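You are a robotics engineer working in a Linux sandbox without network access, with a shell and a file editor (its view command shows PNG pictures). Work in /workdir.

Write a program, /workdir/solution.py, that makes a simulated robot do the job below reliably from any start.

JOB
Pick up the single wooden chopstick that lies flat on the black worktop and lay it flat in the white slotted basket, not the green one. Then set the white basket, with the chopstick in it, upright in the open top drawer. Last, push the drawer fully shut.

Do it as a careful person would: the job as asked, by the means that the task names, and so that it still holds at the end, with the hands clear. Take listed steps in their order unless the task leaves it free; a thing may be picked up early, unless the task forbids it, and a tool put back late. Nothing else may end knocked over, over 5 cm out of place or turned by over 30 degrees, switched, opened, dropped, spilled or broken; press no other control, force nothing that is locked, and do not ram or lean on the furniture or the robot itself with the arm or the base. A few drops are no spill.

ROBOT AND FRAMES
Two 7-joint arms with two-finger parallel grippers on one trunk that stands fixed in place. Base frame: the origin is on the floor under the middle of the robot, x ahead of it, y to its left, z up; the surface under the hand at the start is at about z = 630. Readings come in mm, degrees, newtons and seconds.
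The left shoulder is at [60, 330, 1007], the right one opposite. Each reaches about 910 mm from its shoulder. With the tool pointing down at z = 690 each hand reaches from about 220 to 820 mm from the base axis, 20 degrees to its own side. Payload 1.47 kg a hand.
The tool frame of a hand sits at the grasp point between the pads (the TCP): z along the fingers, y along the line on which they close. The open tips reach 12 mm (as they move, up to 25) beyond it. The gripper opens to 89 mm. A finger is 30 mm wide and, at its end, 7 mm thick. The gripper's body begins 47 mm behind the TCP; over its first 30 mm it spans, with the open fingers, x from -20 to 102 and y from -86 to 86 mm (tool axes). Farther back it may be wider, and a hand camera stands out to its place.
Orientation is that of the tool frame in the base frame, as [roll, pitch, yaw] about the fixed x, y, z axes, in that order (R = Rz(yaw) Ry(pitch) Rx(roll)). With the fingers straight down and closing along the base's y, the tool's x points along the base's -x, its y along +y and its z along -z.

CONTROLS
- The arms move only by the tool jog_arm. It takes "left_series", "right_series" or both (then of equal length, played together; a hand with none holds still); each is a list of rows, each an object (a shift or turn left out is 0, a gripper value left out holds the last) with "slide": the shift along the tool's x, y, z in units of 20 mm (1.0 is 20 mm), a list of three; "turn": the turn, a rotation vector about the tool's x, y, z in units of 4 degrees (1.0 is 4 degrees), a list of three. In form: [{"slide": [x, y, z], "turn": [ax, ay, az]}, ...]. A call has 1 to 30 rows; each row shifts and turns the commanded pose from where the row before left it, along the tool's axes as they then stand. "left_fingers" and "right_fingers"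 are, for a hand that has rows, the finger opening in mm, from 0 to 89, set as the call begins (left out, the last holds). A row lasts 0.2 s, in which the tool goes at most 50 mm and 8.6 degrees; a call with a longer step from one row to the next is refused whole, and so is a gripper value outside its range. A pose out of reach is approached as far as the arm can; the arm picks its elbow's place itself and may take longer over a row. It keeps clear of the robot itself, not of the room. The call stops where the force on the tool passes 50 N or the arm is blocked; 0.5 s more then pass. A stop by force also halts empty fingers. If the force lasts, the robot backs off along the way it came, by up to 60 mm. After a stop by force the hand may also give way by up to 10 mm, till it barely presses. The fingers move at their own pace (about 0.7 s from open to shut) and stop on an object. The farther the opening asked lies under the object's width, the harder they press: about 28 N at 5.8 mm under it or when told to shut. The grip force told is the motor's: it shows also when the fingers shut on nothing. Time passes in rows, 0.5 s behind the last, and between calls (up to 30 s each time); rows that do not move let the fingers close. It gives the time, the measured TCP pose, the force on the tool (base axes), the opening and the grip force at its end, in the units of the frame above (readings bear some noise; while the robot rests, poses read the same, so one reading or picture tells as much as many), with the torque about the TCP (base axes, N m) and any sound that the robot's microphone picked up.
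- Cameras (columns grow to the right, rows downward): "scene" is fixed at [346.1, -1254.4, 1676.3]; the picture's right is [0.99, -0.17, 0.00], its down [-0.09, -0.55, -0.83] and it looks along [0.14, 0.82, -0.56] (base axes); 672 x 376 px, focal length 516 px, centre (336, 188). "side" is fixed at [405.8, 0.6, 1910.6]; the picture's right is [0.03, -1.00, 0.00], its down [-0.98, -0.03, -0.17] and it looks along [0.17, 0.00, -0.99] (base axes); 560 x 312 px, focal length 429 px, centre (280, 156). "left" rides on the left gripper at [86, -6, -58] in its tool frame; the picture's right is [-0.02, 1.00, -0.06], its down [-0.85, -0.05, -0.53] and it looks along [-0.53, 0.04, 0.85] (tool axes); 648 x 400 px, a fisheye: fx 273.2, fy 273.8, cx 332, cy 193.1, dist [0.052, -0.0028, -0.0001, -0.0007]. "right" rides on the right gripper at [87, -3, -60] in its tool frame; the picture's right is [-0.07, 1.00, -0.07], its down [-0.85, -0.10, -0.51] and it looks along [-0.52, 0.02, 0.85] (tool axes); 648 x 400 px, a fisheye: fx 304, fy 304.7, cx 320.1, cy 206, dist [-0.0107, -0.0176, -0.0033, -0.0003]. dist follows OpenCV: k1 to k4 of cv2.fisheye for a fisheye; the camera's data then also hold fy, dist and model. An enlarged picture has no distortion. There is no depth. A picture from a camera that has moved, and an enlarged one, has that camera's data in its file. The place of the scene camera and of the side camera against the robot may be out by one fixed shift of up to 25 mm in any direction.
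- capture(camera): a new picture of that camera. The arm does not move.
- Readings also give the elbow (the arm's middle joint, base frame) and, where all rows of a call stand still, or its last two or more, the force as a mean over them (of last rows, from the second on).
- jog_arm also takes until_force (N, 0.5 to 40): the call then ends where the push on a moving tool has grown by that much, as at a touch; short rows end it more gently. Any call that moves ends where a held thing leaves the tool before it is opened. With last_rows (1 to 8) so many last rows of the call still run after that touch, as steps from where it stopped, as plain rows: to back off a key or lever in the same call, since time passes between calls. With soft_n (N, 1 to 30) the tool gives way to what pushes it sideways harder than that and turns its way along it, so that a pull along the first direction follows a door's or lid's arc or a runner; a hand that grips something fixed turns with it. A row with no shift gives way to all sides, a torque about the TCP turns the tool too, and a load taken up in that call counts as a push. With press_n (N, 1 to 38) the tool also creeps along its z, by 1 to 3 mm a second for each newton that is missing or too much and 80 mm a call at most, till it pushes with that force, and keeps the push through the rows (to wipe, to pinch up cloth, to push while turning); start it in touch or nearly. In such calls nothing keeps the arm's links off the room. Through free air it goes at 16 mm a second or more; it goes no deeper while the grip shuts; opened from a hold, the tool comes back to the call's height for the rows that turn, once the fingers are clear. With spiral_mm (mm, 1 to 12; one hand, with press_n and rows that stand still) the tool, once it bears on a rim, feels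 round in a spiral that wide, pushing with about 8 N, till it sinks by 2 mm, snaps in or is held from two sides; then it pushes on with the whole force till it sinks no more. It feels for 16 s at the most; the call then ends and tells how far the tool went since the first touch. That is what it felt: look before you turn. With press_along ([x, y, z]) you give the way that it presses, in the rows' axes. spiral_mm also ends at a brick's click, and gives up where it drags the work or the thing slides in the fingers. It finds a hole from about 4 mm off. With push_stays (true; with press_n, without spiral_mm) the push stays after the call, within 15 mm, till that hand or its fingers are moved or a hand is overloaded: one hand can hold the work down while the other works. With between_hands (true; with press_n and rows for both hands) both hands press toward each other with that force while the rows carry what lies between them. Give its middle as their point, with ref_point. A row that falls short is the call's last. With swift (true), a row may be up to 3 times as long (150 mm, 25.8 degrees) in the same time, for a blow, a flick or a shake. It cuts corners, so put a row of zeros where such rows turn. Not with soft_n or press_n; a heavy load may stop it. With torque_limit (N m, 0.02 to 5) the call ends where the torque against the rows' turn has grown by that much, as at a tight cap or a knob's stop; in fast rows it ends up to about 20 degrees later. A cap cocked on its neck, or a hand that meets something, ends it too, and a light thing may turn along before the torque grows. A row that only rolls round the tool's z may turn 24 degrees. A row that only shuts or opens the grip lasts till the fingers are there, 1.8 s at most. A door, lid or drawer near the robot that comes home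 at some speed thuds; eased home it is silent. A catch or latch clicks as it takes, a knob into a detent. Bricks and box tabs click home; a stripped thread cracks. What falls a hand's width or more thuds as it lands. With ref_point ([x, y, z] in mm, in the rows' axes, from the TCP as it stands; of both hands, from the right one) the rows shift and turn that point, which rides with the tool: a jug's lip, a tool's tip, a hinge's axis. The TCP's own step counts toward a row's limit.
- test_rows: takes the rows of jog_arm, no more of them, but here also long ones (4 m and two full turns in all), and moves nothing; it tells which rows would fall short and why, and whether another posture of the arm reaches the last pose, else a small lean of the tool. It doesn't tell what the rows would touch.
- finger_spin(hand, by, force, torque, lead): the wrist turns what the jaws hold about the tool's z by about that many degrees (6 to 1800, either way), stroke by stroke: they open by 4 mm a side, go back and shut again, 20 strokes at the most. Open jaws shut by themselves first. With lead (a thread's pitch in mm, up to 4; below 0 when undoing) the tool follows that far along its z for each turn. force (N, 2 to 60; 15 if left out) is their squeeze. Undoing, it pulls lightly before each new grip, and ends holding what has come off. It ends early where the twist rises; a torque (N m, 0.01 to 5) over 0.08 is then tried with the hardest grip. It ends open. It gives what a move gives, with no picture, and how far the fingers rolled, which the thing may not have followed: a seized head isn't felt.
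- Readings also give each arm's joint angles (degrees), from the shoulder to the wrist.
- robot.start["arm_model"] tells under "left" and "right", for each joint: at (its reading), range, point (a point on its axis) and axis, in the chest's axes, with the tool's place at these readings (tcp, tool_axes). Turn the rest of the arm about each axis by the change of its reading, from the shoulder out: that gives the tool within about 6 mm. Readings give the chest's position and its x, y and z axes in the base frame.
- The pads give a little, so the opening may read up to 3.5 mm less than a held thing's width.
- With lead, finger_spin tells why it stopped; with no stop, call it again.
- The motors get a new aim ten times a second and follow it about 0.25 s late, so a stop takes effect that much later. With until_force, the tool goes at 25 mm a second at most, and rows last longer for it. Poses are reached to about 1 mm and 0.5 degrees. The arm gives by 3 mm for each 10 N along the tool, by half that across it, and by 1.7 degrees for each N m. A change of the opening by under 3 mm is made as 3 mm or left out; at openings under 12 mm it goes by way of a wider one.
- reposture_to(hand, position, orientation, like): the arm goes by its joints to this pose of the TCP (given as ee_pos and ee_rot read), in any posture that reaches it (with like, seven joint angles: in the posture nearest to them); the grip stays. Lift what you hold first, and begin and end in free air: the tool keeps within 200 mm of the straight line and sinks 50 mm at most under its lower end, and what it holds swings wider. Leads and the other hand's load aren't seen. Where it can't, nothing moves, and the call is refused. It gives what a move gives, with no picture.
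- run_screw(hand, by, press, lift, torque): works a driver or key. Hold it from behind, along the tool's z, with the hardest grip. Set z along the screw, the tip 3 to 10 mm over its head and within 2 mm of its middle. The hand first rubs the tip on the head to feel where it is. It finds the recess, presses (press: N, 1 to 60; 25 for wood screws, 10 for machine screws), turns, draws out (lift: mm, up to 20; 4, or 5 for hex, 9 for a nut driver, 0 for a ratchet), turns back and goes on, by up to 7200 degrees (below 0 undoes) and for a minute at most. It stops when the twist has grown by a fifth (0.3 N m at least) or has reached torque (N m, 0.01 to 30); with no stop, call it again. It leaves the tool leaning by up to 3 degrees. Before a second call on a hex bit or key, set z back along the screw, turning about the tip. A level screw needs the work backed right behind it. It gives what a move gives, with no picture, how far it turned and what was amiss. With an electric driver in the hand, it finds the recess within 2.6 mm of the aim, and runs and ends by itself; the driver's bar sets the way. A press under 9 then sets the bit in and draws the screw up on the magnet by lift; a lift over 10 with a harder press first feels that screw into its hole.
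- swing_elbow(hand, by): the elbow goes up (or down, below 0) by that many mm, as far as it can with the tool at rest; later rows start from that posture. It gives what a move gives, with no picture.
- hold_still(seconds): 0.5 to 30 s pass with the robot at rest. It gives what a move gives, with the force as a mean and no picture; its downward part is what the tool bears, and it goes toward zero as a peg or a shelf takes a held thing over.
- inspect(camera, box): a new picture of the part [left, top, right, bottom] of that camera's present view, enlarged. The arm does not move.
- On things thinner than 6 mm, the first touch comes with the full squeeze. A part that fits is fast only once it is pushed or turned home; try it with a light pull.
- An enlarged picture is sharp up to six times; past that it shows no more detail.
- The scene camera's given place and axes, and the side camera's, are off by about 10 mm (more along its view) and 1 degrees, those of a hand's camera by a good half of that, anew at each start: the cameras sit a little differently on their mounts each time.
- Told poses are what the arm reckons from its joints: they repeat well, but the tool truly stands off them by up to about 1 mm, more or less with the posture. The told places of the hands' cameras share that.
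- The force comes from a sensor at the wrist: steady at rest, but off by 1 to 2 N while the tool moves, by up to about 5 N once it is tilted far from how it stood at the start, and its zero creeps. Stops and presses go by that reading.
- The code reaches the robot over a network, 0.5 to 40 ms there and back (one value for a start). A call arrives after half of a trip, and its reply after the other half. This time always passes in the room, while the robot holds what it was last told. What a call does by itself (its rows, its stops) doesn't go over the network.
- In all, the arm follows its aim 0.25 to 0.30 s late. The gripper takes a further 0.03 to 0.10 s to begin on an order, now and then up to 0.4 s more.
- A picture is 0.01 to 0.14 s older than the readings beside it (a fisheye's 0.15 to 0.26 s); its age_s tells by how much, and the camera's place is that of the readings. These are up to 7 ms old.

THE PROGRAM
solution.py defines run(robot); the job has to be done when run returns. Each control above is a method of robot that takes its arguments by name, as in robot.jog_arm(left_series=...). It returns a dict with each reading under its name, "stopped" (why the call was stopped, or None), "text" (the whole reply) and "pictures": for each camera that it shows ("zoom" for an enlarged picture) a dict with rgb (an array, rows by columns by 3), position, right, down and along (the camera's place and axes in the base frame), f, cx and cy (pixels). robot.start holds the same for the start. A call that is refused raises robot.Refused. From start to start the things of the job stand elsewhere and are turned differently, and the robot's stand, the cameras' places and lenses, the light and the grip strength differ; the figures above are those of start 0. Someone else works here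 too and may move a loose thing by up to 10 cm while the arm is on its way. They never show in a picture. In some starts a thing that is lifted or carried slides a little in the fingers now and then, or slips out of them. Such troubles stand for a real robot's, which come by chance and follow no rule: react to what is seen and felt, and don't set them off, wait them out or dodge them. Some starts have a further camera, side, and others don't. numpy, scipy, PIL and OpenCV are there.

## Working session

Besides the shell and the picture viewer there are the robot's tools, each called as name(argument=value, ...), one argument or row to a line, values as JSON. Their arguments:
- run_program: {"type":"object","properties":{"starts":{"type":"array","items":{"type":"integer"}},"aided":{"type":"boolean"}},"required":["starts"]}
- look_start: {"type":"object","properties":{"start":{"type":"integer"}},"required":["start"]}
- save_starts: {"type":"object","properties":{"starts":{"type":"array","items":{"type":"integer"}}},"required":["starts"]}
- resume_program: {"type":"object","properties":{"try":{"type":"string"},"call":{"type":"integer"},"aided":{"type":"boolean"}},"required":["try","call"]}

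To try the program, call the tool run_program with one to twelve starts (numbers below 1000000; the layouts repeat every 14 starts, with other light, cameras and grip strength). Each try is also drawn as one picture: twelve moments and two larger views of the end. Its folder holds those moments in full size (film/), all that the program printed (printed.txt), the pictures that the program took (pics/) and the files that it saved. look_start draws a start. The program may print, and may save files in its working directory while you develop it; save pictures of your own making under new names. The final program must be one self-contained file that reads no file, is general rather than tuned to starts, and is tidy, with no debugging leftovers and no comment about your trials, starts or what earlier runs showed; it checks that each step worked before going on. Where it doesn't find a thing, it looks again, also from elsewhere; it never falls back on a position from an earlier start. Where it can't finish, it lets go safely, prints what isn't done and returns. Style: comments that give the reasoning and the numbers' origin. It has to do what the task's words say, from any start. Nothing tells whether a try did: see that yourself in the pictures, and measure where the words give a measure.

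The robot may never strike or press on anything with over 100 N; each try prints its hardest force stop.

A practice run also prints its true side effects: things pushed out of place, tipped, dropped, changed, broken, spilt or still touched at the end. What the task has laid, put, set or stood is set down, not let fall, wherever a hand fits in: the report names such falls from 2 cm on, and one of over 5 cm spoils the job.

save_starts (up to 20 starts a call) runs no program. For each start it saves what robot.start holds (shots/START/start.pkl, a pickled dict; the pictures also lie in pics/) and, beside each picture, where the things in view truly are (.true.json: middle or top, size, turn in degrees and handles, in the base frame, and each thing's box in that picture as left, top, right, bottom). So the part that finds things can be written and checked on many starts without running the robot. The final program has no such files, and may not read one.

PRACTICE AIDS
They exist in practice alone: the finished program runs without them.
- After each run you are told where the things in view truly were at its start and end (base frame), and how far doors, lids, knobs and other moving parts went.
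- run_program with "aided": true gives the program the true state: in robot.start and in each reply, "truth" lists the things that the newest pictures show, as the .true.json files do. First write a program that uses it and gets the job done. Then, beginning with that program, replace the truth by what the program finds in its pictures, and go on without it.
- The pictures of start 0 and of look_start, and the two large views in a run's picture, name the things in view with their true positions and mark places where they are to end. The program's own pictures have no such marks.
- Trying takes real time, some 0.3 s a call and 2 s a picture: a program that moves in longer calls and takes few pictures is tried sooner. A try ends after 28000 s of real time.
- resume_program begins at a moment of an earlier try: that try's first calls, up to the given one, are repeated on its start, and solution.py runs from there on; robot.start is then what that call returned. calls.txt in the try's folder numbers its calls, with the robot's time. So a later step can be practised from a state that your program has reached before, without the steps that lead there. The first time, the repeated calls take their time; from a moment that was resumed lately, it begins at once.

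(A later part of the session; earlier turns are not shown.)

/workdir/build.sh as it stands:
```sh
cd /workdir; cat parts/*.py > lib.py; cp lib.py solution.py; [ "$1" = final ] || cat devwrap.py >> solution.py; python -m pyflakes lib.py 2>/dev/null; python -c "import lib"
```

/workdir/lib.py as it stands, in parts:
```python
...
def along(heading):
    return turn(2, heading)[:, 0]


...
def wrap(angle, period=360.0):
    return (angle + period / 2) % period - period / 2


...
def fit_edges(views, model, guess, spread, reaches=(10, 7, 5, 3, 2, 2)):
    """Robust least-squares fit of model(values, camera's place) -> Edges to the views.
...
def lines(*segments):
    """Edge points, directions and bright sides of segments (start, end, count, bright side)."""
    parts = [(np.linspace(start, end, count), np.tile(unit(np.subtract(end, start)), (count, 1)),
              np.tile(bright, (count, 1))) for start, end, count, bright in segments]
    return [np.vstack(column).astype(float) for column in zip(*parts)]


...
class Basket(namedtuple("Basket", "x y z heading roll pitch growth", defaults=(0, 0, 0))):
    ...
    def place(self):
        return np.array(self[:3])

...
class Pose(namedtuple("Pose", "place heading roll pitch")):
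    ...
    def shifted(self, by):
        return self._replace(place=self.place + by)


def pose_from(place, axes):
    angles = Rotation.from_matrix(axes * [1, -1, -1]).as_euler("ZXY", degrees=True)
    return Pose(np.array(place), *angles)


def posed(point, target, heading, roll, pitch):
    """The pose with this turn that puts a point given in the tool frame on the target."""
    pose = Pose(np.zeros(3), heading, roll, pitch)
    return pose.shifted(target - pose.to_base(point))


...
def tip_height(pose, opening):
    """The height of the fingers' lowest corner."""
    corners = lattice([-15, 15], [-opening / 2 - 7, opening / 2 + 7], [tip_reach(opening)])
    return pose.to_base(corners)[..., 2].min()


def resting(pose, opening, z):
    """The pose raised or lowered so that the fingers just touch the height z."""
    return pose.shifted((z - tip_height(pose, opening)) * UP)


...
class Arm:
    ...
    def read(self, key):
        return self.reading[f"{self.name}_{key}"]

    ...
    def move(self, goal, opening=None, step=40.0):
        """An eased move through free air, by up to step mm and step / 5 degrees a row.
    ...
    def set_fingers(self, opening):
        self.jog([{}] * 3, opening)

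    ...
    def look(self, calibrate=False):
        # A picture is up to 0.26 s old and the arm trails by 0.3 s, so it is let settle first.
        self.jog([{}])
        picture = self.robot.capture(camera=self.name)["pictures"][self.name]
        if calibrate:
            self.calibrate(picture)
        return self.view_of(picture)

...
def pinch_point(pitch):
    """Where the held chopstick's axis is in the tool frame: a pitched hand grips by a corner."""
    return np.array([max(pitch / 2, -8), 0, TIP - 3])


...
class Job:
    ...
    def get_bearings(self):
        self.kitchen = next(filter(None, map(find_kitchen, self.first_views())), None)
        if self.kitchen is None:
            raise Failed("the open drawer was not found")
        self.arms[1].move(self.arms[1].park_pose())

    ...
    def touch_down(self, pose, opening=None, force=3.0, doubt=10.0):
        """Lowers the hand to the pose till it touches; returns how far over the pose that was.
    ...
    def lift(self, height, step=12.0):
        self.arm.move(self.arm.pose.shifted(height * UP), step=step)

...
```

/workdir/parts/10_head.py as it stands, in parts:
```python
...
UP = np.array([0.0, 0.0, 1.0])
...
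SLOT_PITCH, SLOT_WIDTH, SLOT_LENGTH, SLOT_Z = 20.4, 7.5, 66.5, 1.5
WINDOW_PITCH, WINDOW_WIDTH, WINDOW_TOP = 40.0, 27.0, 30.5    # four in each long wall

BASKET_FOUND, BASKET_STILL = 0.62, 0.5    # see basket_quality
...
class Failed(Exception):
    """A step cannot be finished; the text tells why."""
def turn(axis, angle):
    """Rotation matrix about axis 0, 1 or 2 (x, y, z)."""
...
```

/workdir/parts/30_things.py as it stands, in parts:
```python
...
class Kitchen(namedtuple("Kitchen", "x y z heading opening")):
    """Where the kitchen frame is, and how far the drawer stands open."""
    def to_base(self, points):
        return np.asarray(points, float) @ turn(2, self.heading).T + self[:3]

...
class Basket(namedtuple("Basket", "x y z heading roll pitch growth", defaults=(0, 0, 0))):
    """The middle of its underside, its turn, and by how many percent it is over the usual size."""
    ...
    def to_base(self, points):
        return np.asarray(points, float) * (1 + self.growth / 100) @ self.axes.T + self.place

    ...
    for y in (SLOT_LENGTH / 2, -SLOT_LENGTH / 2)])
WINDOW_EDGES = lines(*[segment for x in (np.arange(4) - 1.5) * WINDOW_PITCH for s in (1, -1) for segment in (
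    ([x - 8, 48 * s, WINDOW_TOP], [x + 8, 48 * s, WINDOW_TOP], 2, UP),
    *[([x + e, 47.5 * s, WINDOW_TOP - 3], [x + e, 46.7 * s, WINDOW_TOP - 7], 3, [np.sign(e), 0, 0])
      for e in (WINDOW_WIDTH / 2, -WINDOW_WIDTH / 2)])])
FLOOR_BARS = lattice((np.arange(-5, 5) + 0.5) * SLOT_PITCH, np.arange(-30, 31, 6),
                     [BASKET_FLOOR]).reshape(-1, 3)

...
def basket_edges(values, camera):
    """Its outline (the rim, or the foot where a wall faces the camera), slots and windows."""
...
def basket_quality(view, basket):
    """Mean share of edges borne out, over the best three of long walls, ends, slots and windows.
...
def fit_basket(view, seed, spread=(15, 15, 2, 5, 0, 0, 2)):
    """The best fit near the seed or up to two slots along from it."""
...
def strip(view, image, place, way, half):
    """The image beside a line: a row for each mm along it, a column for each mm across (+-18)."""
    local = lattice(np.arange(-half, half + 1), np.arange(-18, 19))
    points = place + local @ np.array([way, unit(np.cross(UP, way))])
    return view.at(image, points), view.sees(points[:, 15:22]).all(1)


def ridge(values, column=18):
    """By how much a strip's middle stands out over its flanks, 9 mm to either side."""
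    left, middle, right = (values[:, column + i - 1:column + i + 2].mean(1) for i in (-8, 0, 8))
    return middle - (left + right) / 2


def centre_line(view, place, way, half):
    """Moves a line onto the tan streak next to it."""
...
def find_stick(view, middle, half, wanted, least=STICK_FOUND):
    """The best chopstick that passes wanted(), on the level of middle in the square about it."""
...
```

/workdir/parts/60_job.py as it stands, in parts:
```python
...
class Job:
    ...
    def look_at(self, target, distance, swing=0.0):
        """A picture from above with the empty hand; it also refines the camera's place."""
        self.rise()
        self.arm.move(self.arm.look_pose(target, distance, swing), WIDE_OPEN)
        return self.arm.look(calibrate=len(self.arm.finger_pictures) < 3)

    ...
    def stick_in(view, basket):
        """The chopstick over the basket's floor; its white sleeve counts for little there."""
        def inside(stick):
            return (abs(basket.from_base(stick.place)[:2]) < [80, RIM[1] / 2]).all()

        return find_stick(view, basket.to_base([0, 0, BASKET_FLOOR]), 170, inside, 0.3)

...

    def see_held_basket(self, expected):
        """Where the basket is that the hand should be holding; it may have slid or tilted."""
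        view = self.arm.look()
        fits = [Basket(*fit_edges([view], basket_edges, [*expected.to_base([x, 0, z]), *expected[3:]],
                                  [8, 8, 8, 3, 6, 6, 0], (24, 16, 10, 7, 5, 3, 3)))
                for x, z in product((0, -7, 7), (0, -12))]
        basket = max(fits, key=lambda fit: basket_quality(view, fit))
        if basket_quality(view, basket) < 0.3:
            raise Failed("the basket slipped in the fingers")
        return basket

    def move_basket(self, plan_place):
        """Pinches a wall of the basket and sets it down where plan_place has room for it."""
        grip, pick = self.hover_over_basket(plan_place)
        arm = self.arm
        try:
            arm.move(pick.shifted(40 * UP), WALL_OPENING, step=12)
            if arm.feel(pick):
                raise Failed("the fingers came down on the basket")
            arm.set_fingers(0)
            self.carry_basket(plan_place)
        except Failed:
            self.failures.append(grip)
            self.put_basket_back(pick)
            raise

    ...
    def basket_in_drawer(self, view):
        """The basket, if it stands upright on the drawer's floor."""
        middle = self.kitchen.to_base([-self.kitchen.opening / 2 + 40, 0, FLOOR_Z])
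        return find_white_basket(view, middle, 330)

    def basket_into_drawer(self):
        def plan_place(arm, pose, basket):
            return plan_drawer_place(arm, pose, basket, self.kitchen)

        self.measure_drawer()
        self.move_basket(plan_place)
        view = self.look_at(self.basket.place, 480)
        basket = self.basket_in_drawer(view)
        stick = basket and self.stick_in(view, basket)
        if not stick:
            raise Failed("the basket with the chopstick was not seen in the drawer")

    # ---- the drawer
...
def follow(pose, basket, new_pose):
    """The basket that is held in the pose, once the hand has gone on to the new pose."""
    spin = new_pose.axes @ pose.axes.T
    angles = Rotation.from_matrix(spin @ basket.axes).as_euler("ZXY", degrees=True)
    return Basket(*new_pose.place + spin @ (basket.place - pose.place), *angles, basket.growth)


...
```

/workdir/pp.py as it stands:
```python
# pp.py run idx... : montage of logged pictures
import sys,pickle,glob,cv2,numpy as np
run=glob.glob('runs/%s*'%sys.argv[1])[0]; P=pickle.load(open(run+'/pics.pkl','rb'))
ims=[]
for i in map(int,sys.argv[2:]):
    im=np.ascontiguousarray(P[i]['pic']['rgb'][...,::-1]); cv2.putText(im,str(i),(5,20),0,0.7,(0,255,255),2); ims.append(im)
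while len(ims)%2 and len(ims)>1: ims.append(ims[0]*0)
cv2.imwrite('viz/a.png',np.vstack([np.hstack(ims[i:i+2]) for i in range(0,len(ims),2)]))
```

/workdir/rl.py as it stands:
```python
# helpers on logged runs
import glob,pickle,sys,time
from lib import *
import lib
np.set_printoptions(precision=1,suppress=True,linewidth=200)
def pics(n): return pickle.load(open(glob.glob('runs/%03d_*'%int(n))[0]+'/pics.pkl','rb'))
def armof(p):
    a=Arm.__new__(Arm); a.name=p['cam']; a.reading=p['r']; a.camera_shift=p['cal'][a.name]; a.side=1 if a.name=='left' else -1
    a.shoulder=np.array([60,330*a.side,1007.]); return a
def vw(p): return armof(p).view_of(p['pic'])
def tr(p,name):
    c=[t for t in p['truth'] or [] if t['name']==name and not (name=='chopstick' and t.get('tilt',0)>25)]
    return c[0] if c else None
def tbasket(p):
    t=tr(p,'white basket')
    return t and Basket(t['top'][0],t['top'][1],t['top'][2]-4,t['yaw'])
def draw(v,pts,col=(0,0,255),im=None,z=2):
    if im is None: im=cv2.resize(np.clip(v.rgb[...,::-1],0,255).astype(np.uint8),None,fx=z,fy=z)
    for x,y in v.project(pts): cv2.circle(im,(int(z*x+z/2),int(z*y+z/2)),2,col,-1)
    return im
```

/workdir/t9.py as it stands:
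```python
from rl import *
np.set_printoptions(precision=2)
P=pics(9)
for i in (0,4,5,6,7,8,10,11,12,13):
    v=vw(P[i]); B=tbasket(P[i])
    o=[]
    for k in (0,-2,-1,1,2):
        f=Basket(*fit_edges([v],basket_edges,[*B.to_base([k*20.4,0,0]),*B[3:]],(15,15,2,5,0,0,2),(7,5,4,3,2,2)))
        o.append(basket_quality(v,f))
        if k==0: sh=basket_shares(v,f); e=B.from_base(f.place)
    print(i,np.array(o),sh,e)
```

```bash
cd /workdir; python - <<'E'
p='parts/10_head.py'; s=open(p).read()
s=s.replace("WINDOW_PITCH, WINDOW_WIDTH, WINDOW_TOP = 40.0, 27.0, 30.5    # four in each long wall\n","WINDOWS = ((6.5, 33.5), (46.5, 73.5), (84.5, 90.5))    # their ends, in each half of a long wall\nWINDOW_TOP = 30.5\n")
open(p,'w').write(s)
p='parts/30_things.py'; s=open(p).read()
a=s.index("WINDOW_EDGES ="); b=s.index("FLOOR_BARS =")
s=s[:a]+'''WINDOW_EDGES = lines(*[
    segment for (a, b), e, s in product(WINDOWS, (1, -1), (1, -1)) for segment in (
        ([e * (a + 3), 48 * s, WINDOW_TOP], [e * (b - 2.9), 48 * s, WINDOW_TOP], 2, UP),
        ([e * a, 47.5 * s, WINDOW_TOP - 3], [e * a, 46.7 * s, WINDOW_TOP - 7], 3, [-e, 0, 0]),
        ([e * b, 47.5 * s, WINDOW_TOP - 3], [e * b, 46.7 * s, WINDOW_TOP - 7], 3, [e, 0, 0]))])
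'''+s[b:]
open(p,'w').write(s)
p='parts/60_job.py'; s=open(p).read()
a=s.index("    def see_held_basket"); b=s.index("    def move_basket")
s=s[:a]+'''    def see_held_basket(self, expected):
        """Where the basket is that the hand should be holding; it may have slid or tilted."""
        view, pose = self.arm.look(), self.arm.pose

        def slid(values):
            """A pinched wall can only shift and turn in the plane of the pads."""
            x, z, angle, y = values
            return follow(pose, expected, pose_from(pose.to_base([x, y, z]), pose.axes @ turn(1, angle)))

        fits = [slid(fit_edges([view], lambda values, camera: basket_edges(slid(values), camera),
                               seed, [8, 8, 6, 1], (24, 16, 10, 7, 5, 3, 3)))
                for seed in product((0, -10, 10), (0, 10), (0, -8, 8), [0])]
        basket = max(fits, key=lambda fit: basket_quality(view, fit))
        if basket_quality(view, basket) < 0.3:
            raise Failed("the basket slipped in the fingers")
        return basket

'''+s[b:]
s=s.replace('''        view = self.look_at(self.basket.place, 480)
        basket = self.basket_in_drawer(view)
        stick = basket and self.stick_in(view, basket)
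        if not stick:
            raise Failed("the basket with the chopstick was not seen in the drawer")
''','''        view = self.look_at(self.basket.place, 400)
        basket = fit_basket(view, self.basket)
        stick = basket and self.stick_in(view, basket)
''')
open(p,'w').write(s)
E
sh build.sh; python t9.py
```

```text
0 [0.87 0.69 0.65 0.63 0.64] [0.61 0.81 0.91 0.89] [-6.12 -0.11 -0.29]
4 [0.77 0.74 0.6  0.6  0.68] [0.74 0.   0.74 0.82] [ 0.84 -1.35  0.28]
5 [0.74 0.63 0.56 0.55 0.61] [0.72 0.4  0.69 0.8 ] [ 0.58 -1.29  0.25]
6 [0.76 0.72 0.57 0.54 0.63] [0.74 0.11 0.69 0.84] [ 0.52 -1.31  0.23]
7 [0.7  0.63 0.56 0.53 0.56] [0.79 0.42 0.58 0.75] [-0.8  -3.15  0.13]
8 [0.87 0.68 0.65 0.61 0.67] [0.82 0.73 0.91 0.89] [-1.29  1.05  0.15]
10 [0.83 0.61 0.63 0.69 0.75] [0.38 0.7  0.91 0.89] [1.01 0.9  0.23]
11 [0.77 0.64 0.56 0.58 0.68] [0.54 0.   0.88 0.89] [-0.27 -0.27  0.93]
12 [0.77 0.62 0.53 0.55 0.68] [0.7  0.   0.71 0.89] [-0.3  -0.37  0.57]
13 [0.7  0.5  0.47 0.45 0.42] [0.78 0.76 0.56 0.43] [-1.56  4.79  0.14]
```

run_program(
  starts=[0,1,2,3],
  aided=true,
)

```text
start 0: the program ran to its end; ended at 190 s after 82 calls; force stops 0; side effects: none; picture: runs/010_start0/film.png
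truly, at the start (base frame, mm): chopstick middle [784.0, 301.0, 853.0], turned -28.0 degrees; white basket top [702.0, 18.0, 853.0], turned -99.0 degrees; slotted basket middle [706.0, 18.0, 874.0], turned -99.0 degrees; top drawer inside top [558.0, -400.0, 630.0], turned -96.0 degrees; top drawer middle [548.0, -399.0, 663.0], slid to 280.0 (shut 0.0, open 420.0)
truly, at the end (base frame, mm): chopstick middle [765.0, -346.0, 637.0], turned -96.0 degrees; slotted basket middle [791.0, -344.0, 653.0], turned -95.0 degrees; top drawer middle [826.0, -426.0, 663.0], slid to -0.0 (shut 0.0, open 420.0); balcony door middle [197.0, 977.0, 1022.0], slid to 0.0 (shut 0.0, open 550.0)
truly, parts that move: top drawer slides from 0 (shut) to 420 (open) mm: 280 at the start, 0 to 280 on the way, -0 at the end; kitchen scale tare button slides from 0 (shut) to 2 (open) mm: -0 at the start, -0 to -0 on the way, -0 at the end; crockery cupboard door turns from 0 (shut) to 92 (open) degrees: 0 at the start, 0 to 0 on the way, 0 at the end; middle drawer slides from 0 (shut) to 420 (open) mm: 0 at the start, 0 to 0 on the way, 0 at the end; balcony door slides from 0 (shut) to 550 (open) mm: 0 at the start, 0 to 0 on the way, 0 at the end
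done

start 1: the program ran to its end; ended at 39 s after 17 calls; force stops 0; side effects: chopstick is still touched; picture: runs/010_start1/film.png
truly, at the start (base frame, mm): chopstick middle [803.0, 350.0, 845.0], turned 89.0 degrees; white basket top [731.0, 93.0, 845.0], turned -171.0 degrees; slotted basket middle [732.0, 89.0, 865.0], turned -171.0 degrees; top drawer inside top [586.0, -288.0, 621.0], turned -92.0 degrees; top drawer middle [575.0, -288.0, 655.0], slid to 280.0 (shut 0.0, open 420.0)
truly, at the end (base frame, mm): chopstick middle [801.0, 350.0, 845.0], turned 90.0 degrees; white basket top [731.0, 93.0, 845.0], turned -171.0 degrees; slotted basket middle [732.0, 89.0, 865.0], turned -171.0 degrees; top drawer inside top [586.0, -288.0, 621.0], turned -92.0 degrees; top drawer middle [575.0, -288.0, 655.0], slid to 280.0 (shut 0.0, open 420.0); kitchen scale tare button middle [888.0, 429.0, 860.0], slid to -0.0 (shut 0.0, open 2.0); kitchen scale middle [990.0, 431.0, 850.0], turned -122.0 degrees; slotted basket middle [999.0, 146.0, 865.0], turned -89.0 degrees; sponge middle [965.0, 692.0, 858.0]; cereal bowl middle [1245.0, 340.0, 875.0], turned -142.0 degrees
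truly, parts that move: top drawer slides from 0 (shut) to 420 (open) mm: 280 at the start, 280 to 280 on the way, 280 at the end; kitchen scale tare button slides from 0 (shut) to 2 (open) mm: -0 at the start, -0 to -0 on the way, -0 at the end
stick_into_basket the fingers shut on nothing

start 2: the program ran to its end; ended at 172 s after 69 calls; force stops 0; side effects: none; picture: runs/010_start2/film.png
truly, at the start (base frame, mm): chopstick middle [170.0, 944.0, 844.0], turned -67.0 degrees; white basket top [379.0, 684.0, 845.0], turned 108.0 degrees; slotted basket middle [376.0, 683.0, 865.0], turned 108.0 degrees; top drawer inside top [657.0, 256.0, 621.0], turned -40.0 degrees; top drawer middle [650.0, 248.0, 655.0], slid to 280.0 (shut 0.0, open 420.0); kitchen scale tare button middle [228.0, 966.0, 860.0], slid to -0.0 (shut 0.0, open 2.0); kitchen scale middle [306.0, 1032.0, 850.0], turned -82.0 degrees
truly, at the end (base frame, mm): chopstick middle [809.0, 428.0, 628.0], turned 141.0 degrees; slotted basket middle [806.0, 425.0, 645.0], turned -41.0 degrees; top drawer middle [830.0, 462.0, 655.0], slid to -0.0 (shut 0.0, open 420.0)
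truly, parts that move: top drawer slides from 0 (shut) to 420 (open) mm: 280 at the start, 0 to 280 on the way, -0 at the end; kitchen scale tare button slides from 0 (shut) to 2 (open) mm: -0 at the start, -0 to -0 on the way, -0 at the end
done

start 3: the program ran to its end; ended at 186 s after 76 calls; force stops 0; side effects: none; picture: runs/010_start3/film.png
truly, at the start (base frame, mm): chopstick middle [773.0, 308.0, 848.0], turned 27.0 degrees; white basket top [711.0, -12.0, 849.0], turned 65.0 degrees; slotted basket middle [708.0, -10.0, 869.0], turned 65.0 degrees; top drawer inside top [518.0, -257.0, 625.0], turned -93.0 degrees; top drawer middle [507.0, -256.0, 659.0], slid to 307.2 (shut 0.0, open 420.0)
truly, at the end (base frame, mm): chopstick middle [770.0, -279.0, 632.0], turned -94.0 degrees; slotted basket middle [776.0, -276.0, 649.0], turned 88.0 degrees; top drawer middle [814.0, -270.0, 659.0], slid to -0.0 (shut 0.0, open 420.0)
truly, parts that move: top drawer slides from 0 (shut) to 420 (open) mm: 307.2 at the start, 0 to 307.2 on the way, -0 at the end; kitchen scale tare button slides from 0 (shut) to 2 (open) mm: -0 at the start, -0 to -0 on the way, -0 at the end; crockery cupboard door turns from 0 (shut) to 92 (open) degrees: 0 at the start, 0 to 0 on the way, 0 at the end; middle drawer slides from 0 (shut) to 420 (open) mm: 0 at the start, 0 to 0 on the way, 0 at the end
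done
```

```bash
cd /workdir; cat > lg.sh <<'E'
# lg.sh run : condensed log (no plain moves)
grep -v "^   #[0-9]* t .*\] $" runs/$1/log.txt | sed -e "s/(left hand): the force on the tool changed by as much as.*/touch/" -e "s/{'until_force': \([0-9.]*\)/{uf \1/" -e "s/ q \[[^]]*\]//" -e "s/white basket/wb/" -e "s/Basket(/B(/g" -e "s/,0.00,0.00,/,,/" | cut -c1-${2:-170}
E
sh lg.sh 010_start0; tail -12 runs/010_start0/log.txt | cut -c1-250; echo; tail -6 runs/010_start1/log.txt | cut -c1-200;  sh lg.sh 010_start1 | grep hover
```

```text
camera_shift -> [-0.2 -3.5 -7.5]
camera_shift -> [ 0.5 -5.  -1.8]
find_kitchen -> Kitchen(577.3,-401.9,846.9,-6.3,282.1)
   #5 PIC 0 (chopstick,[784. 301. 853.],-28.0,(848.0,858.0)) (wb,[702.  18. 853.],-99.0,) tilt 0
camera_shift -> [-0.2 -3.8 -7.5]
find_white_basket -> B(703.1,17.8,847.2,80.6,,1.34) q 0.88
find_stick -> None
find_stick -> None
   #8 PIC 1 (chopstick,[784. 301. 853.],-28.0,(848.0,858.0)) (wb,[702.  18. 853.],-99.0,) tilt 0
camera_shift -> [-0.2 -3.8 -7.2]
find_stick -> Stick([854.9 257.  850.4],151.7,0.69)
best_arm -> Choice(2.98,Pose([834.4 268.  876. ],331.7,0,-28),StickGrip(-28,-1,-20))
   #11 PIC 2 (chopstick,[784. 301. 853.],-28.0,(848.0,858.0)) (wb,[702.  18. 853.],-99.0,) tilt 0
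find_stick -> Stick([783.9 301.9 850.4],-28.4,0.86)
   #14 PIC 3 (chopstick,[784. 301. 853.],-28.0,(848.0,858.0)) (wb,[702.  18. 853.],-99.0,) tilt 0
find_stick -> Stick([781.7 303.  850.4],-28.5,0.64)
hover_over_stick -> (StickGrip(0,1,-80),Choice(0.00,Pose([711.4 341.2 871.9],-28.5,0,0),22.0))
   #17 t 39.7 l 30 {uf 3.0, 'left_fingers': 22.0} [711.9 340.8 874.9] F [-0.3 -0.3  0.1] o 21.6 {'stopped': 'row 23 touch
touch_down -> 2.99
   #21 PIC 4 (chopstick,[784. 301. 853.],-28.0,(848.0,858.0)) (wb,[702.  18. 853.],-99.0,) tilt 0
find_stick -> Stick([782.9 302.5 853.4],-29.2,0.62)
hover_over_stick -> (StickGrip(0,1,-80),Choice(0.00,Pose([713.1 341.5 874.9],-29.2,0,0),22.0))
   #24 t 51.4 l 20 {uf 3.0, 'left_fingers': 22.0} [713.4 341.7 874.9] F [-0.4 -0.3  0.8] o 21.6 {'stopped': 'row 14 touch
touch_down -> 0.00
pick_stick -> StickGrip(0,1,-80) Kitchen(577.3,-401.9,849.9,-6.3,282.1)
   #28 PIC 5 (chopstick,[785. 301. 853.],-29.0,(848.0,858.0)) (wb,[702.  18. 853.],-99.0,) tilt 0
held_offset -> -79.0
   #32 PIC 6 (chopstick,[704.  15. 926.],-99.0,(922.0,930.0)) (wb,[702.  18. 853.],-99.0,) tilt 0
held_offset -> -78.5
see_basket -> B(702.5,18.4,850.2,80.7,,0.41) q 0.85
   #36 t 71.9 l 21 {uf 5.0} [713.2  95.3 879.3] F [ 0.2 -0.3  0.7] o 6.8 {'stopped': 'row 16 touch
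touch_down -> -0.32
lay_stick -> None
   #43 PIC 7 (chopstick,[702.  14. 857.],-100.0,(852.0,862.0)) (wb,[702.  18. 853.],-99.0,) tilt 0
see_basket -> B(702.9,17.9,850.1,80.8,,0.47) q 0.86
find_stick -> Stick([702.5  15.  857.1],-99.6,1.02)
stick_is_in -> True
   #46 PIC 8 (chopstick,[702.  14. 857.],-100.0,(852.0,862.0)) (wb,[702.  18. 853.],-99.0,) tilt 0
find_kitchen -> Kitchen(574.1,-403.7,848.2,-5.5,281.1)
measure_drawer -> view Kitchen(574.0,-403.6,848.5,-5.5,280.9)
best_arm -> Choice(2.59,Pose([652.6  34.8 896.4],260.8,11.0,-20),BasketGrip(90,1,0,-20))
   #49 PIC 9 (chopstick,[702.  14. 857.],-100.0,(852.0,862.0)) (wb,[702.  18. 853.],-99.0,) tilt 0
see_basket -> B(702.5,18.1,848.9,80.7,,0.85) q 0.85
hover_over_basket -> (BasketGrip(90,1,0,-20),Pose([652.   34.9 894.9],260.7,11.0,-20))
   #55 PIC 10 (wb,[702.  18. 885.],-99.0,) tilt 0
see_held_basket -> B(703.1,18.4,880.7,80.8,-0.00,-0.03,0.85) exp B(703.1,18.1,878.3,80.7,,0.85) q 0.72
   #60 PIC 11 (wb,[ 508. -317.  884.],-96.0,) tilt 2
see_held_basket -> B(508.7,-317.5,879.5,84.3,0.11,0.18,0.85) exp B(508.8,-317.3,879.2,84.3,0.11,0.16,0.85) q 0.71
   #65 t 130.0 l 20 {uf 3.0} [ 456.2 -303.7  675.4] F [0.4 0.  0.3] o 2.90 {'stopped': 'row 11 touch
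touch_down -> 2.47
move_basket -> None
   #71 PIC 12 (wb,[ 506. -317.  633.],-95.0,) tilt 0
find_stick -> Stick([ 472.  -317.9  635.7],-94.5,0.94)
best_arm -> Choice(5.3,Pose([ 290.  -135.4  780.9],-5.5,0,-20.0),(240,0))
   #77 t 167.1 l 20  [ 582.4 -162.7  756.3] F [ 0.  -0.4  0. ] o 0.00 {'heard': 'click'}
   #78 t 172.5 l 30 {uf 15} [ 598.2 -165.2  757.8] F [-0.9 -0.1  0.3] o 0.00 {'stopped': 'row 24 touch
shut_drawer -> None
   #72 t 144.5 l 6  [ 481.9 -280.   996.3] F [ 0.2 -0.1 -0.2] o 88.9 q [54 34  2 77 -2 40  1] 
   #73 t 147.2 l 11 {'left_fingers': 0.0} [ 290.  -135.   950.9] F [ 0.1 -0.2 -0.4] o 0.00 q [ 78   4  -8 118 -23  51  78] 
   #74 t 153.8 l 30 {'until_force': 3.0} [ 289.7 -135.   800.4] F [ 0.  -0.1 -0.2] o 0.00 q [ 81  20 -13 125 -28  29  88] 
   #75 t 155.2 l 4 {'until_force': 3.0} [ 291.  -135.1  781.5] F [-0.1 -0.3 -0.1] o 0.00 q [ 81  23 -13 125 -29  27  89] 
   #76 t 161.8 l 30  [ 461.8 -153.1  765.6] F [-1.6  0.  -0.6] o 0.00 q [102  55 -52 110 -58  10 124] 
   #77 t 167.1 l 20  [ 582.4 -162.7  756.3] F [ 0.  -0.4  0. ] o 0.00 q [ 96  82 -65  90 -58   6 141] {'heard': 'click'}
   #78 t 172.5 l 30 {'until_force': 15} [ 598.2 -165.2  757.8] F [-0.9 -0.1  0.3] o 0.00 q [ 93  82 -64  87 -57   7 139] {'stopped': 'row 24 (left hand): the force on the tool changed by as much as '}
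   #79 t 174.9 l 9  [ 539.2 -158.7  757.8] F [0.1 0.  0. ] o 0.00 q [104  81 -66  98 -58   6 143] 
   #80 t 180.4 l 21  [ 540.  -157.7 1001.7] F [ 0.1 -0.4  0. ] o 0.00 q [109  43 -70 106 -61  16 113] 
shut_drawer -> None
   #81 t 185.5 l 20  [ 439.4  276.8 1072. ] F [ 0.  -0.1 -0.1] o 0.00 q [ 144   49 -152  144   46   60  -52] 
   #82 t 190.1 l 20  [ 174.3  640.3 1127.2] F [ 0.3 -0.3  0. ] o 0.00 q [  76   30 -156  116   12   92 -123] 

   #14 t 35.0 l 12 {'until_force': 3.0} [802.6 349.6 870. ] F [-0.7 -0.2  1.3] o 13.9 q [  2  59 -13  46  22  67 -93] {'stopped': 'row 5 (left hand): the force on the tool changed by as much as w'}
touch_down -> 0.60
   #15 t 36.0 l 2  [802.8 349.6 870.1] F [-0.8 -0.2  0.7] o 13.9 q [  2  59 -13  46  22  67 -93] 
   #16 t 37.3 l 3 {'left_fingers': 0.0} [803.  349.3 872.6] F [-0.6 -0.5  3. ] o 0.00 q [  2  59 -13  46  22  67 -93] 
pick_stick FAILED the fingers shut on nothing
   #17 t 38.6 l 3 {'left_fingers': 16.0} [802.1 349.5 870.8] F [-0.5 -0.4  0.5] o 16.0 q [  2  60 -13  46  22  68 -92] 
hover_over_stick -> (StickGrip(-10,-1,0),Choice(4.0,Pose([801.6 348.5 868.2],279.8,8,-10),29.8))
```

View /workdir/runs/010_start0/film.png

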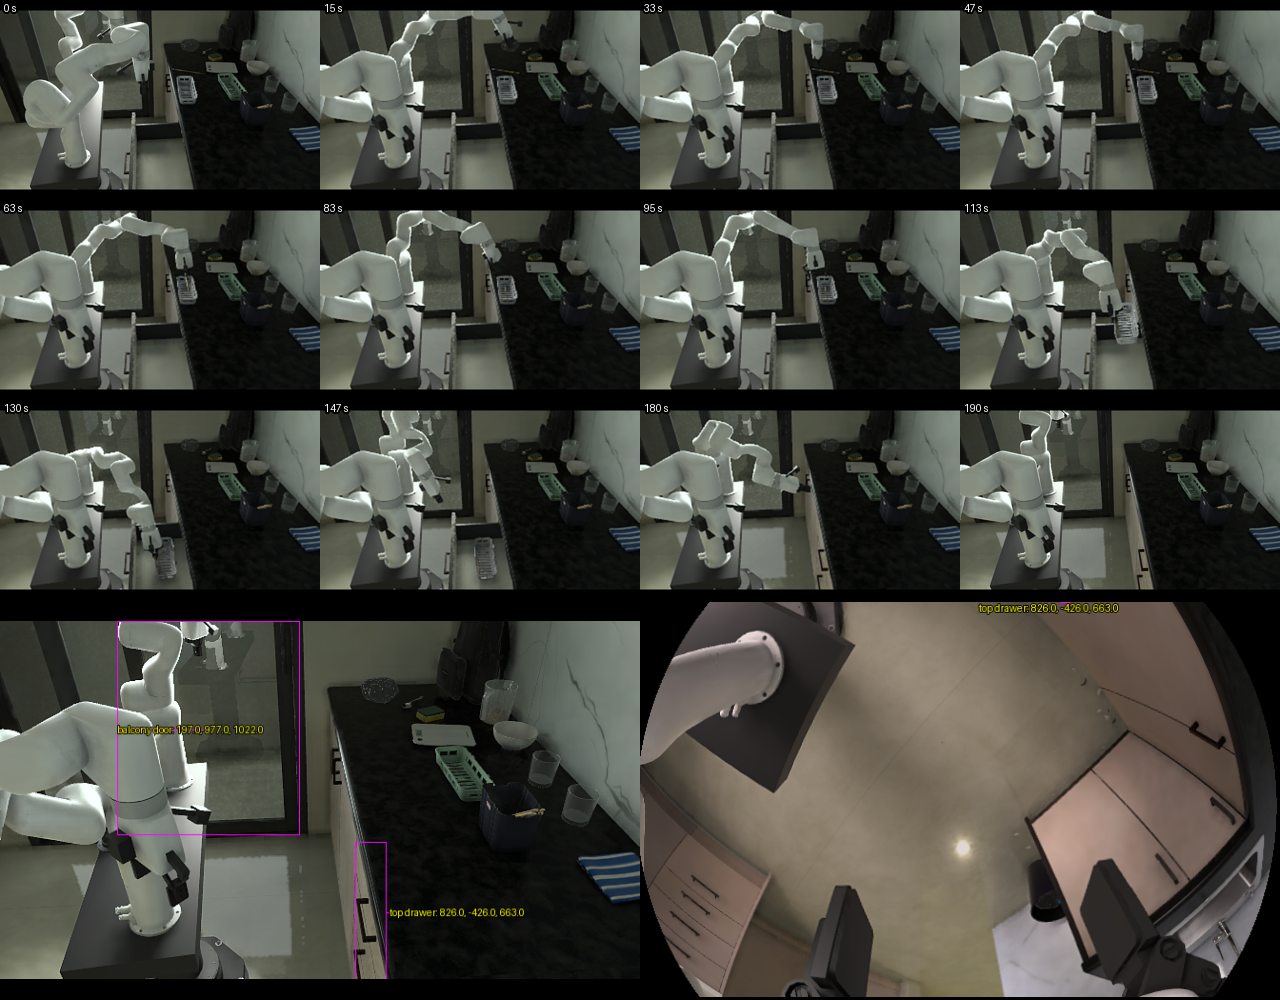

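```bash
cd /workdir; cat > exp1.py <<'E'

def run(robot):
    L=open('log.txt','w')
    job=Job(robot); job.get_bearings(); arm=job.arm
    def truth():
        r=robot.capture(camera='left')
        c=[t for t in r['truth'] if t['name']=='chopstick' and t.get('tilt',0)<35]
        return c[0] if c else None
    job.look_at(np.array([417,789,840.]),300)
    for roll,pitch,off,up,skew in [(0,0,0,1.5,0),(0,0,-60,0.5,0),(0,-10,0,0.5,0),(0,-20,0,0.5,0),(0,-35,0,0.5,0),(0,-35,-60,0.5,0),(0,-35,0,-0.5,0),(0,-35,-60,-0.5,0),(8,0,0,0.5,0),(8,0,0,-1,0),(8,-10,0,-1,0),(8,-28,0,-1,0),(8,-28,60,-1,0),(12,0,0,-1.5,0),(15,0,0,-2,0),(15,0,60,-2,0),(0,-20,0,-0.5,36),(0,-20,0,-0.5,-48),(0,-35,0,-0.5,48),(0,-35,0,-0.5,-36)]:
        t=truth()
        if not t: job.look_at(np.array([417,789,840.]),300); t=truth()
        c=np.array(t['centre']); hd=wrap(t['yaw']-98,180)+98
        o=22+0.65*abs(skew)
        pose=resting(posed(pinch_point(pitch),c+off*along(hd),hd+skew,roll,pitch),o,840)
        arm.move(pose.shifted(30*UP),o)
        e=job.touch_down(pose,o,doubt=5); e2=0
        if roll or skew:
            arm.move(resting(arm.pose,14,max(840.5,tip_height(arm.pose,14))),14); arm.set_fingers(14)
            e2=job.touch_down(resting(arm.pose,14,840),doubt=5)
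        z0=arm.pose.place[2]
        arm.follow([arm.pose.shifted(up*UP)]); z1=arm.pose.place[2]; f1=arm.read('force')[2]
        arm.set_fingers(0); p=arm.pose; f2=arm.read('force')[2]; o2=arm.read('opening')
        job.lift(25); t2=truth()
        print((roll,pitch,off,up,skew),'early %.1f %.1f dz %.1f F %.1f | dz %.1f F %.1f open %.1f %.1f'%(e,e2,z1-z0,f1,p.place[2]-z0,f2,o2,arm.read('opening')),t2 and (t2['centre'][2],t2.get('tilt'),t2.get('foot_top_z')),file=L,flush=True)
        job.touch_down(p,doubt=5); job.lift(1); arm.set_fingers(16); job.lift(50); arm.set_fingers(60)
E
cat lib.py exp1.py > solution.py; python pp.py 010_start0 0 1 2 3
```

```text
(no output)
```

run_program(
  starts=[4],
  aided=true,
)

```text
start 4: the program crashed; ended at 336 s after 258 calls; force stops 0; side effects: none; picture: runs/011_start4/film.png
truly, at the start (base frame, mm): chopstick middle [417.0, 789.0, 843.0], turned -82.0 degrees; white basket top [678.0, 387.0, 844.0], turned -74.0 degrees; slotted basket middle [681.0, 388.0, 864.0], turned -74.0 degrees; top drawer inside top [695.0, 145.0, 620.0], turned -51.0 degrees; top drawer middle [687.0, 138.0, 654.0], slid to 294.7 (shut 0.0, open 420.0)
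truly, at the end (base frame, mm): chopstick middle [417.0, 792.0, 843.0], turned -80.0 degrees; white basket top [678.0, 387.0, 844.0], turned -74.0 degrees; slotted basket middle [681.0, 388.0, 864.0], turned -74.0 degrees; top drawer inside top [695.0, 145.0, 620.0], turned -51.0 degrees; top drawer middle [687.0, 138.0, 654.0], slid to 294.7 (shut 0.0, open 420.0); kitchen scale tare button middle [522.0, 949.0, 859.0], slid to -0.0 (shut 0.0, open 2.0); kitchen scale middle [563.0, 1042.0, 849.0], turned -56.0 degrees; slotted basket middle [732.0, 752.0, 864.0], turned -48.0 degrees; sponge middle [345.0, 1108.0, 856.0]; spoon middle [297.0, 1248.0, 849.0], turned -43.0 degrees
truly, parts that move: top drawer slides from 0 (shut) to 420 (open) mm: 294.7 at the start, 294.7 to 294.7 on the way, 294.7 at the end; kitchen scale tare button slides from 0 (shut) to 2 (open) mm: -0 at the start, -0 to -0 on the way, -0 at the end
Traceback (most recent call last):
  File "solution.py", line 1548, in run
    job.lift(25); t2=truth()
    ~~~~~~~~^^^^
  File "solution.py", line 1187, in lift
    self.arm.move(self.arm.pose.shifted(height * UP), step=step)
    ~~~~~~~~~~~~~^^^^^^^^^^^^^^^^^^^^^^^^^^^^^^^^^^^^^^^^^^^^^^^
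  File "solution.py", line 763, in move
    self.follow([Pose(w[:3], *w[3:]) for w in stops], opening)
    ~~~~~~~~~~~^^^^^^^^^^^^^^^^^^^^^^^^^^^^^^^^^^^^^^^^^^^^^^^
  File "solution.py", line 744, in follow
    raise Failed(f"the {self.name} arm was stopped: {stopped}")
<run_path>.Failed: the left arm was stopped: stopped in row 4 (left hand): the held thing left the tool; the commanded pose is now the measured one
```

View /workdir/viz/a.png

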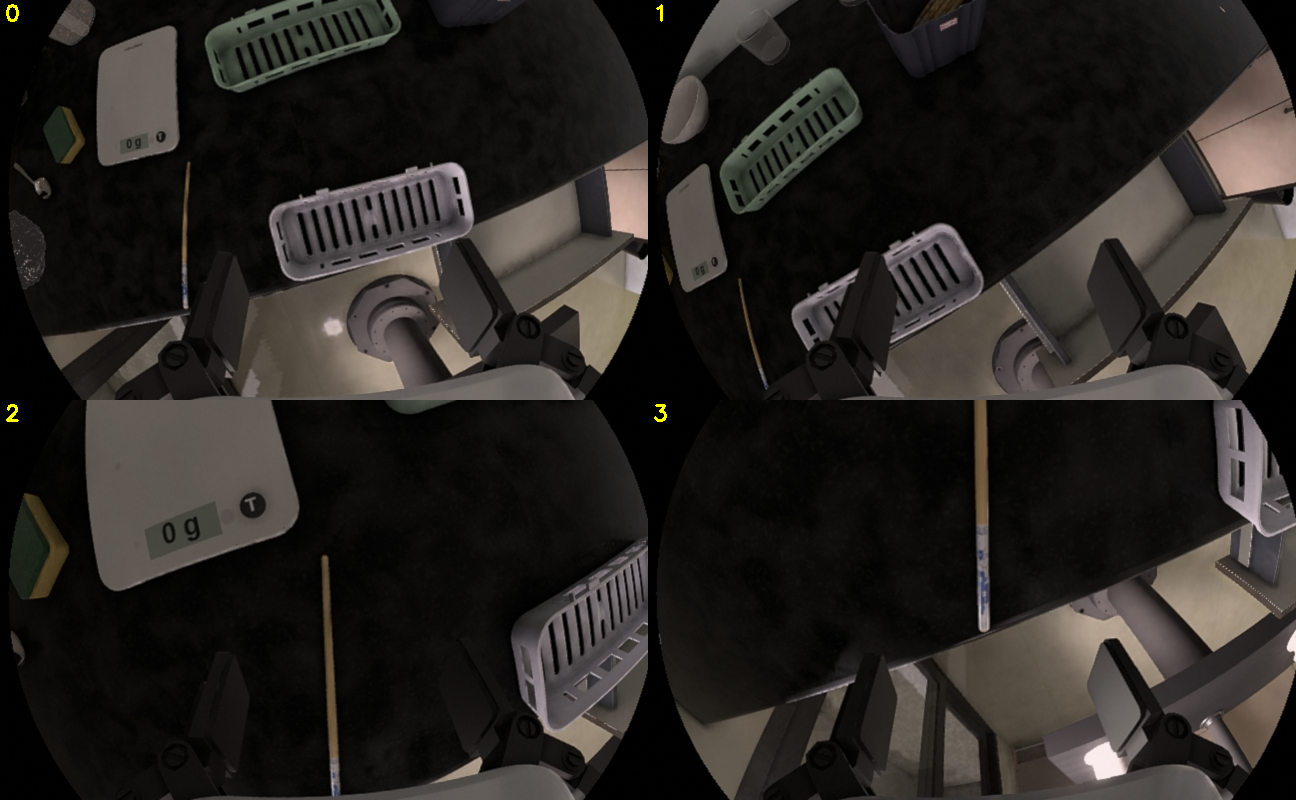

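```bash
cd /workdir; cat runs/011_start4/log.txt; sed -i 's|^def pics(n):.*|def pics(n): return pickle.load(open(glob.glob("runs/%s*"%(n if isinstance(n,str) else "%03d_"%n))[0]+"/pics.pkl","rb"))|' rl.py; cat > t10.py <<'E'
from rl import *
p=pics('010_start0')[0]; v=vw(p); K=Kitchen(*p['kitchen'])
f=lib.fit_stick
def g(view,place,h):
    r=f(view,place,h); print(place,h,r); return r
lib.fit_stick=g
find_stick(v,K.to_base([150,480,0]),480,lambda s:True)
print(f(v,np.array([784,301,850.4])+40*along(-28),-28))
E
python t10.py
```

```text
(0, 0, 0, 1.5, 0) early 0.2 0.0 dz 0.8 F 0.0 | dz 0.8 F -0.1 open 6.6 6.6 (869.0, 6, [864.0, 874.0])
(0, 0, -60, 0.5, 0) early 0.0 0.0 dz 0.0 F 0.0 | dz -0.1 F -0.1 open 5.5 5.5 (869.0, 5, [865.0, 874.0])
(0, -10, 0, 0.5, 0) early 0.1 0.0 dz 0.0 F 0.4 | dz -0.1 F 0.0 open 6.2 6.2 (869.0, 6, [864.0, 874.0])
(0, -20, 0, 0.5, 0) early 0.3 0.0 dz 0.0 F 0.0 | dz 0.0 F 0.0 open 6.2 6.2 (869.0, 6, [864.0, 874.0])
(0, -35, 0, 0.5, 0) early 0.0 0.0 dz 0.0 F 0.2 | dz 0.0 F 0.1 open 6.2 6.2 (870.0, 6, [865.0, 874.0])
(0, -35, -60, 0.5, 0) early 0.1 0.0 dz 0.0 F 0.2 | dz 0.0 F -0.1 open 5.1 5.1 (869.0, 6, [864.0, 874.0])
(0, -35, 0, -0.5, 0) early -0.1 0.0 dz 0.0 F 2.0 | dz -0.3 F 2.1 open 6.2 6.2 (868.0, 6, [863.0, 873.0])
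(0, -35, -60, -0.5, 0) early 0.0 0.0 dz 0.1 F 0.2 | dz -0.3 F 1.7 open 5.1 5.1 (868.0, 6, [864.0, 873.0])
(8, 0, 0, 0.5, 0) early -0.3 -0.1 dz 0.0 F 0.0 | dz 0.0 F -0.3 open 6.2 6.2 (869.0, 4, [864.0, 874.0])
(8, 0, 0, -1, 0) early -0.1 -0.2 dz 0.0 F 2.2 | dz -0.9 F 0.6 open 6.6 6.6 (868.0, 6, [863.0, 873.0])
(8, -10, 0, -1, 0) early -0.3 -0.6 dz 0.0 F 2.0 | dz -0.4 F 0.6 open 6.2 6.2 (868.0, 6, [863.0, 873.0])
(8, -28, 0, -1, 0) early -0.2 -0.4 dz 0.0 F 2.2 | dz -0.9 F 0.6 open 6.2 6.2 (868.0, 7, [863.0, 873.0])
(8, -28, 60, -1, 0) early -0.3 -0.4 dz 0.0 F 2.0 | dz -0.7 F 0.9 open 6.6 6.6 (868.0, 6, [864.0, 872.0])
(12, 0, 0, -1.5, 0) early -0.2 -0.2 dz 0.0 F 2.9 | dz -1.3 F 2.3 open 6.6 6.6 (868.0, 7, [863.0, 873.0])
[831.5 277.1 850.4] 152.5 Stick(place=array([798.8, 295.5, 850.4]), heading=np.float64(-29.086997948833147), quality=np.float64(0.5181393971045812))
[1031.3  460.3  850.4] 150.0 Stick(place=array([1256.5,  330.3,  850.4]), heading=np.float64(-29.999999999999996), quality=np.float64(-0.08626045609513919))
[913.1 234.6 850.4] 152.5 Stick(place=array([796.2, 295.8, 850.4]), heading=np.float64(-28.353275722435306), quality=np.float64(0.502030107875665))
[745.5 325.2 850.4] 150.0 Stick(place=array([799.4, 295.8, 850.4]), heading=np.float64(-27.528153778300183), quality=np.float64(0.40210454364617665))
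[1156.4  448.3  850.4] 165.0 Stick(place=array([1358.8,  394.1,  850.4]), heading=np.float64(-15.000000000000014), quality=np.float64(0.05312901238600413))
Stick(place=array([798.4, 295.1, 850.4]), heading=np.float64(-28.619591326424047), quality=np.float64(0.5012207940220833))
```

```bash
cd /workdir; cat > t10.py <<'E'
from rl import *
np.set_printoptions(precision=2)
p=pics('010_start0')[0]; v=vw(p)
pl,way=centre_line(v,np.array([784,301,850.4])+40*along(-28),along(-28),70)
red=ridge(strip(v,v.redness,pl,way,180)[0]); li=ridge(strip(v,v.log,pl,way,180)[0])
print(red[::8]); print(li[::8]); print(strip(v,v.log,pl,way,180)[1][::8]*1)
im=p['pic']['rgb'][150:320,150:230,::-1]
r=np.clip(v.redness[150:320,150:230]*250+128,0,255).astype(np.uint8)
cv2.imwrite('viz/a.png',cv2.resize(np.hstack([im,np.dstack([r]*3)]),None,fx=4,fy=4,interpolation=0))
E
python t10.py
```

```text
[-0.03 -0.02  0.07 -0.04 -0.02 -0.03 -0.15 -0.14 -0.08 -0.06 -0.06 -0.06 -0.06  0.06  0.07  0.11  0.15  0.16  0.17  0.14  0.13  0.11  0.12  0.17  0.22  0.19  0.2   0.19  0.18  0.21  0.26  0.23  0.23
  0.25  0.01 -0.01 -0.02  0.01 -0.04 -0.01 -0.01  0.01  0.01  0.02 -0.01 -0.02]
[ 0.11  0.66  0.34  1.69  1.93  1.82  1.47  1.46  1.55  1.64  1.6   1.8   1.71  1.68  1.66  1.75  1.77  1.74  1.69  1.63  1.55  1.56  1.54  1.32  1.18  1.22  1.31  1.35  1.56  1.67  1.56  1.46  1.37
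  0.35  0.07 -0.07 -0.09 -0.08 -0.12 -0.    0.   -0.03 -0.03  0.07  0.07  0.01]
[0 0 0 0 0 0 0 0 0 0 0 1 1 1 1 1 1 1 1 1 1 1 1 1 1 1 1 1 1 1 1 1 1 1 1 1 1 1 1 1 1 1 1 1 1 1]
```

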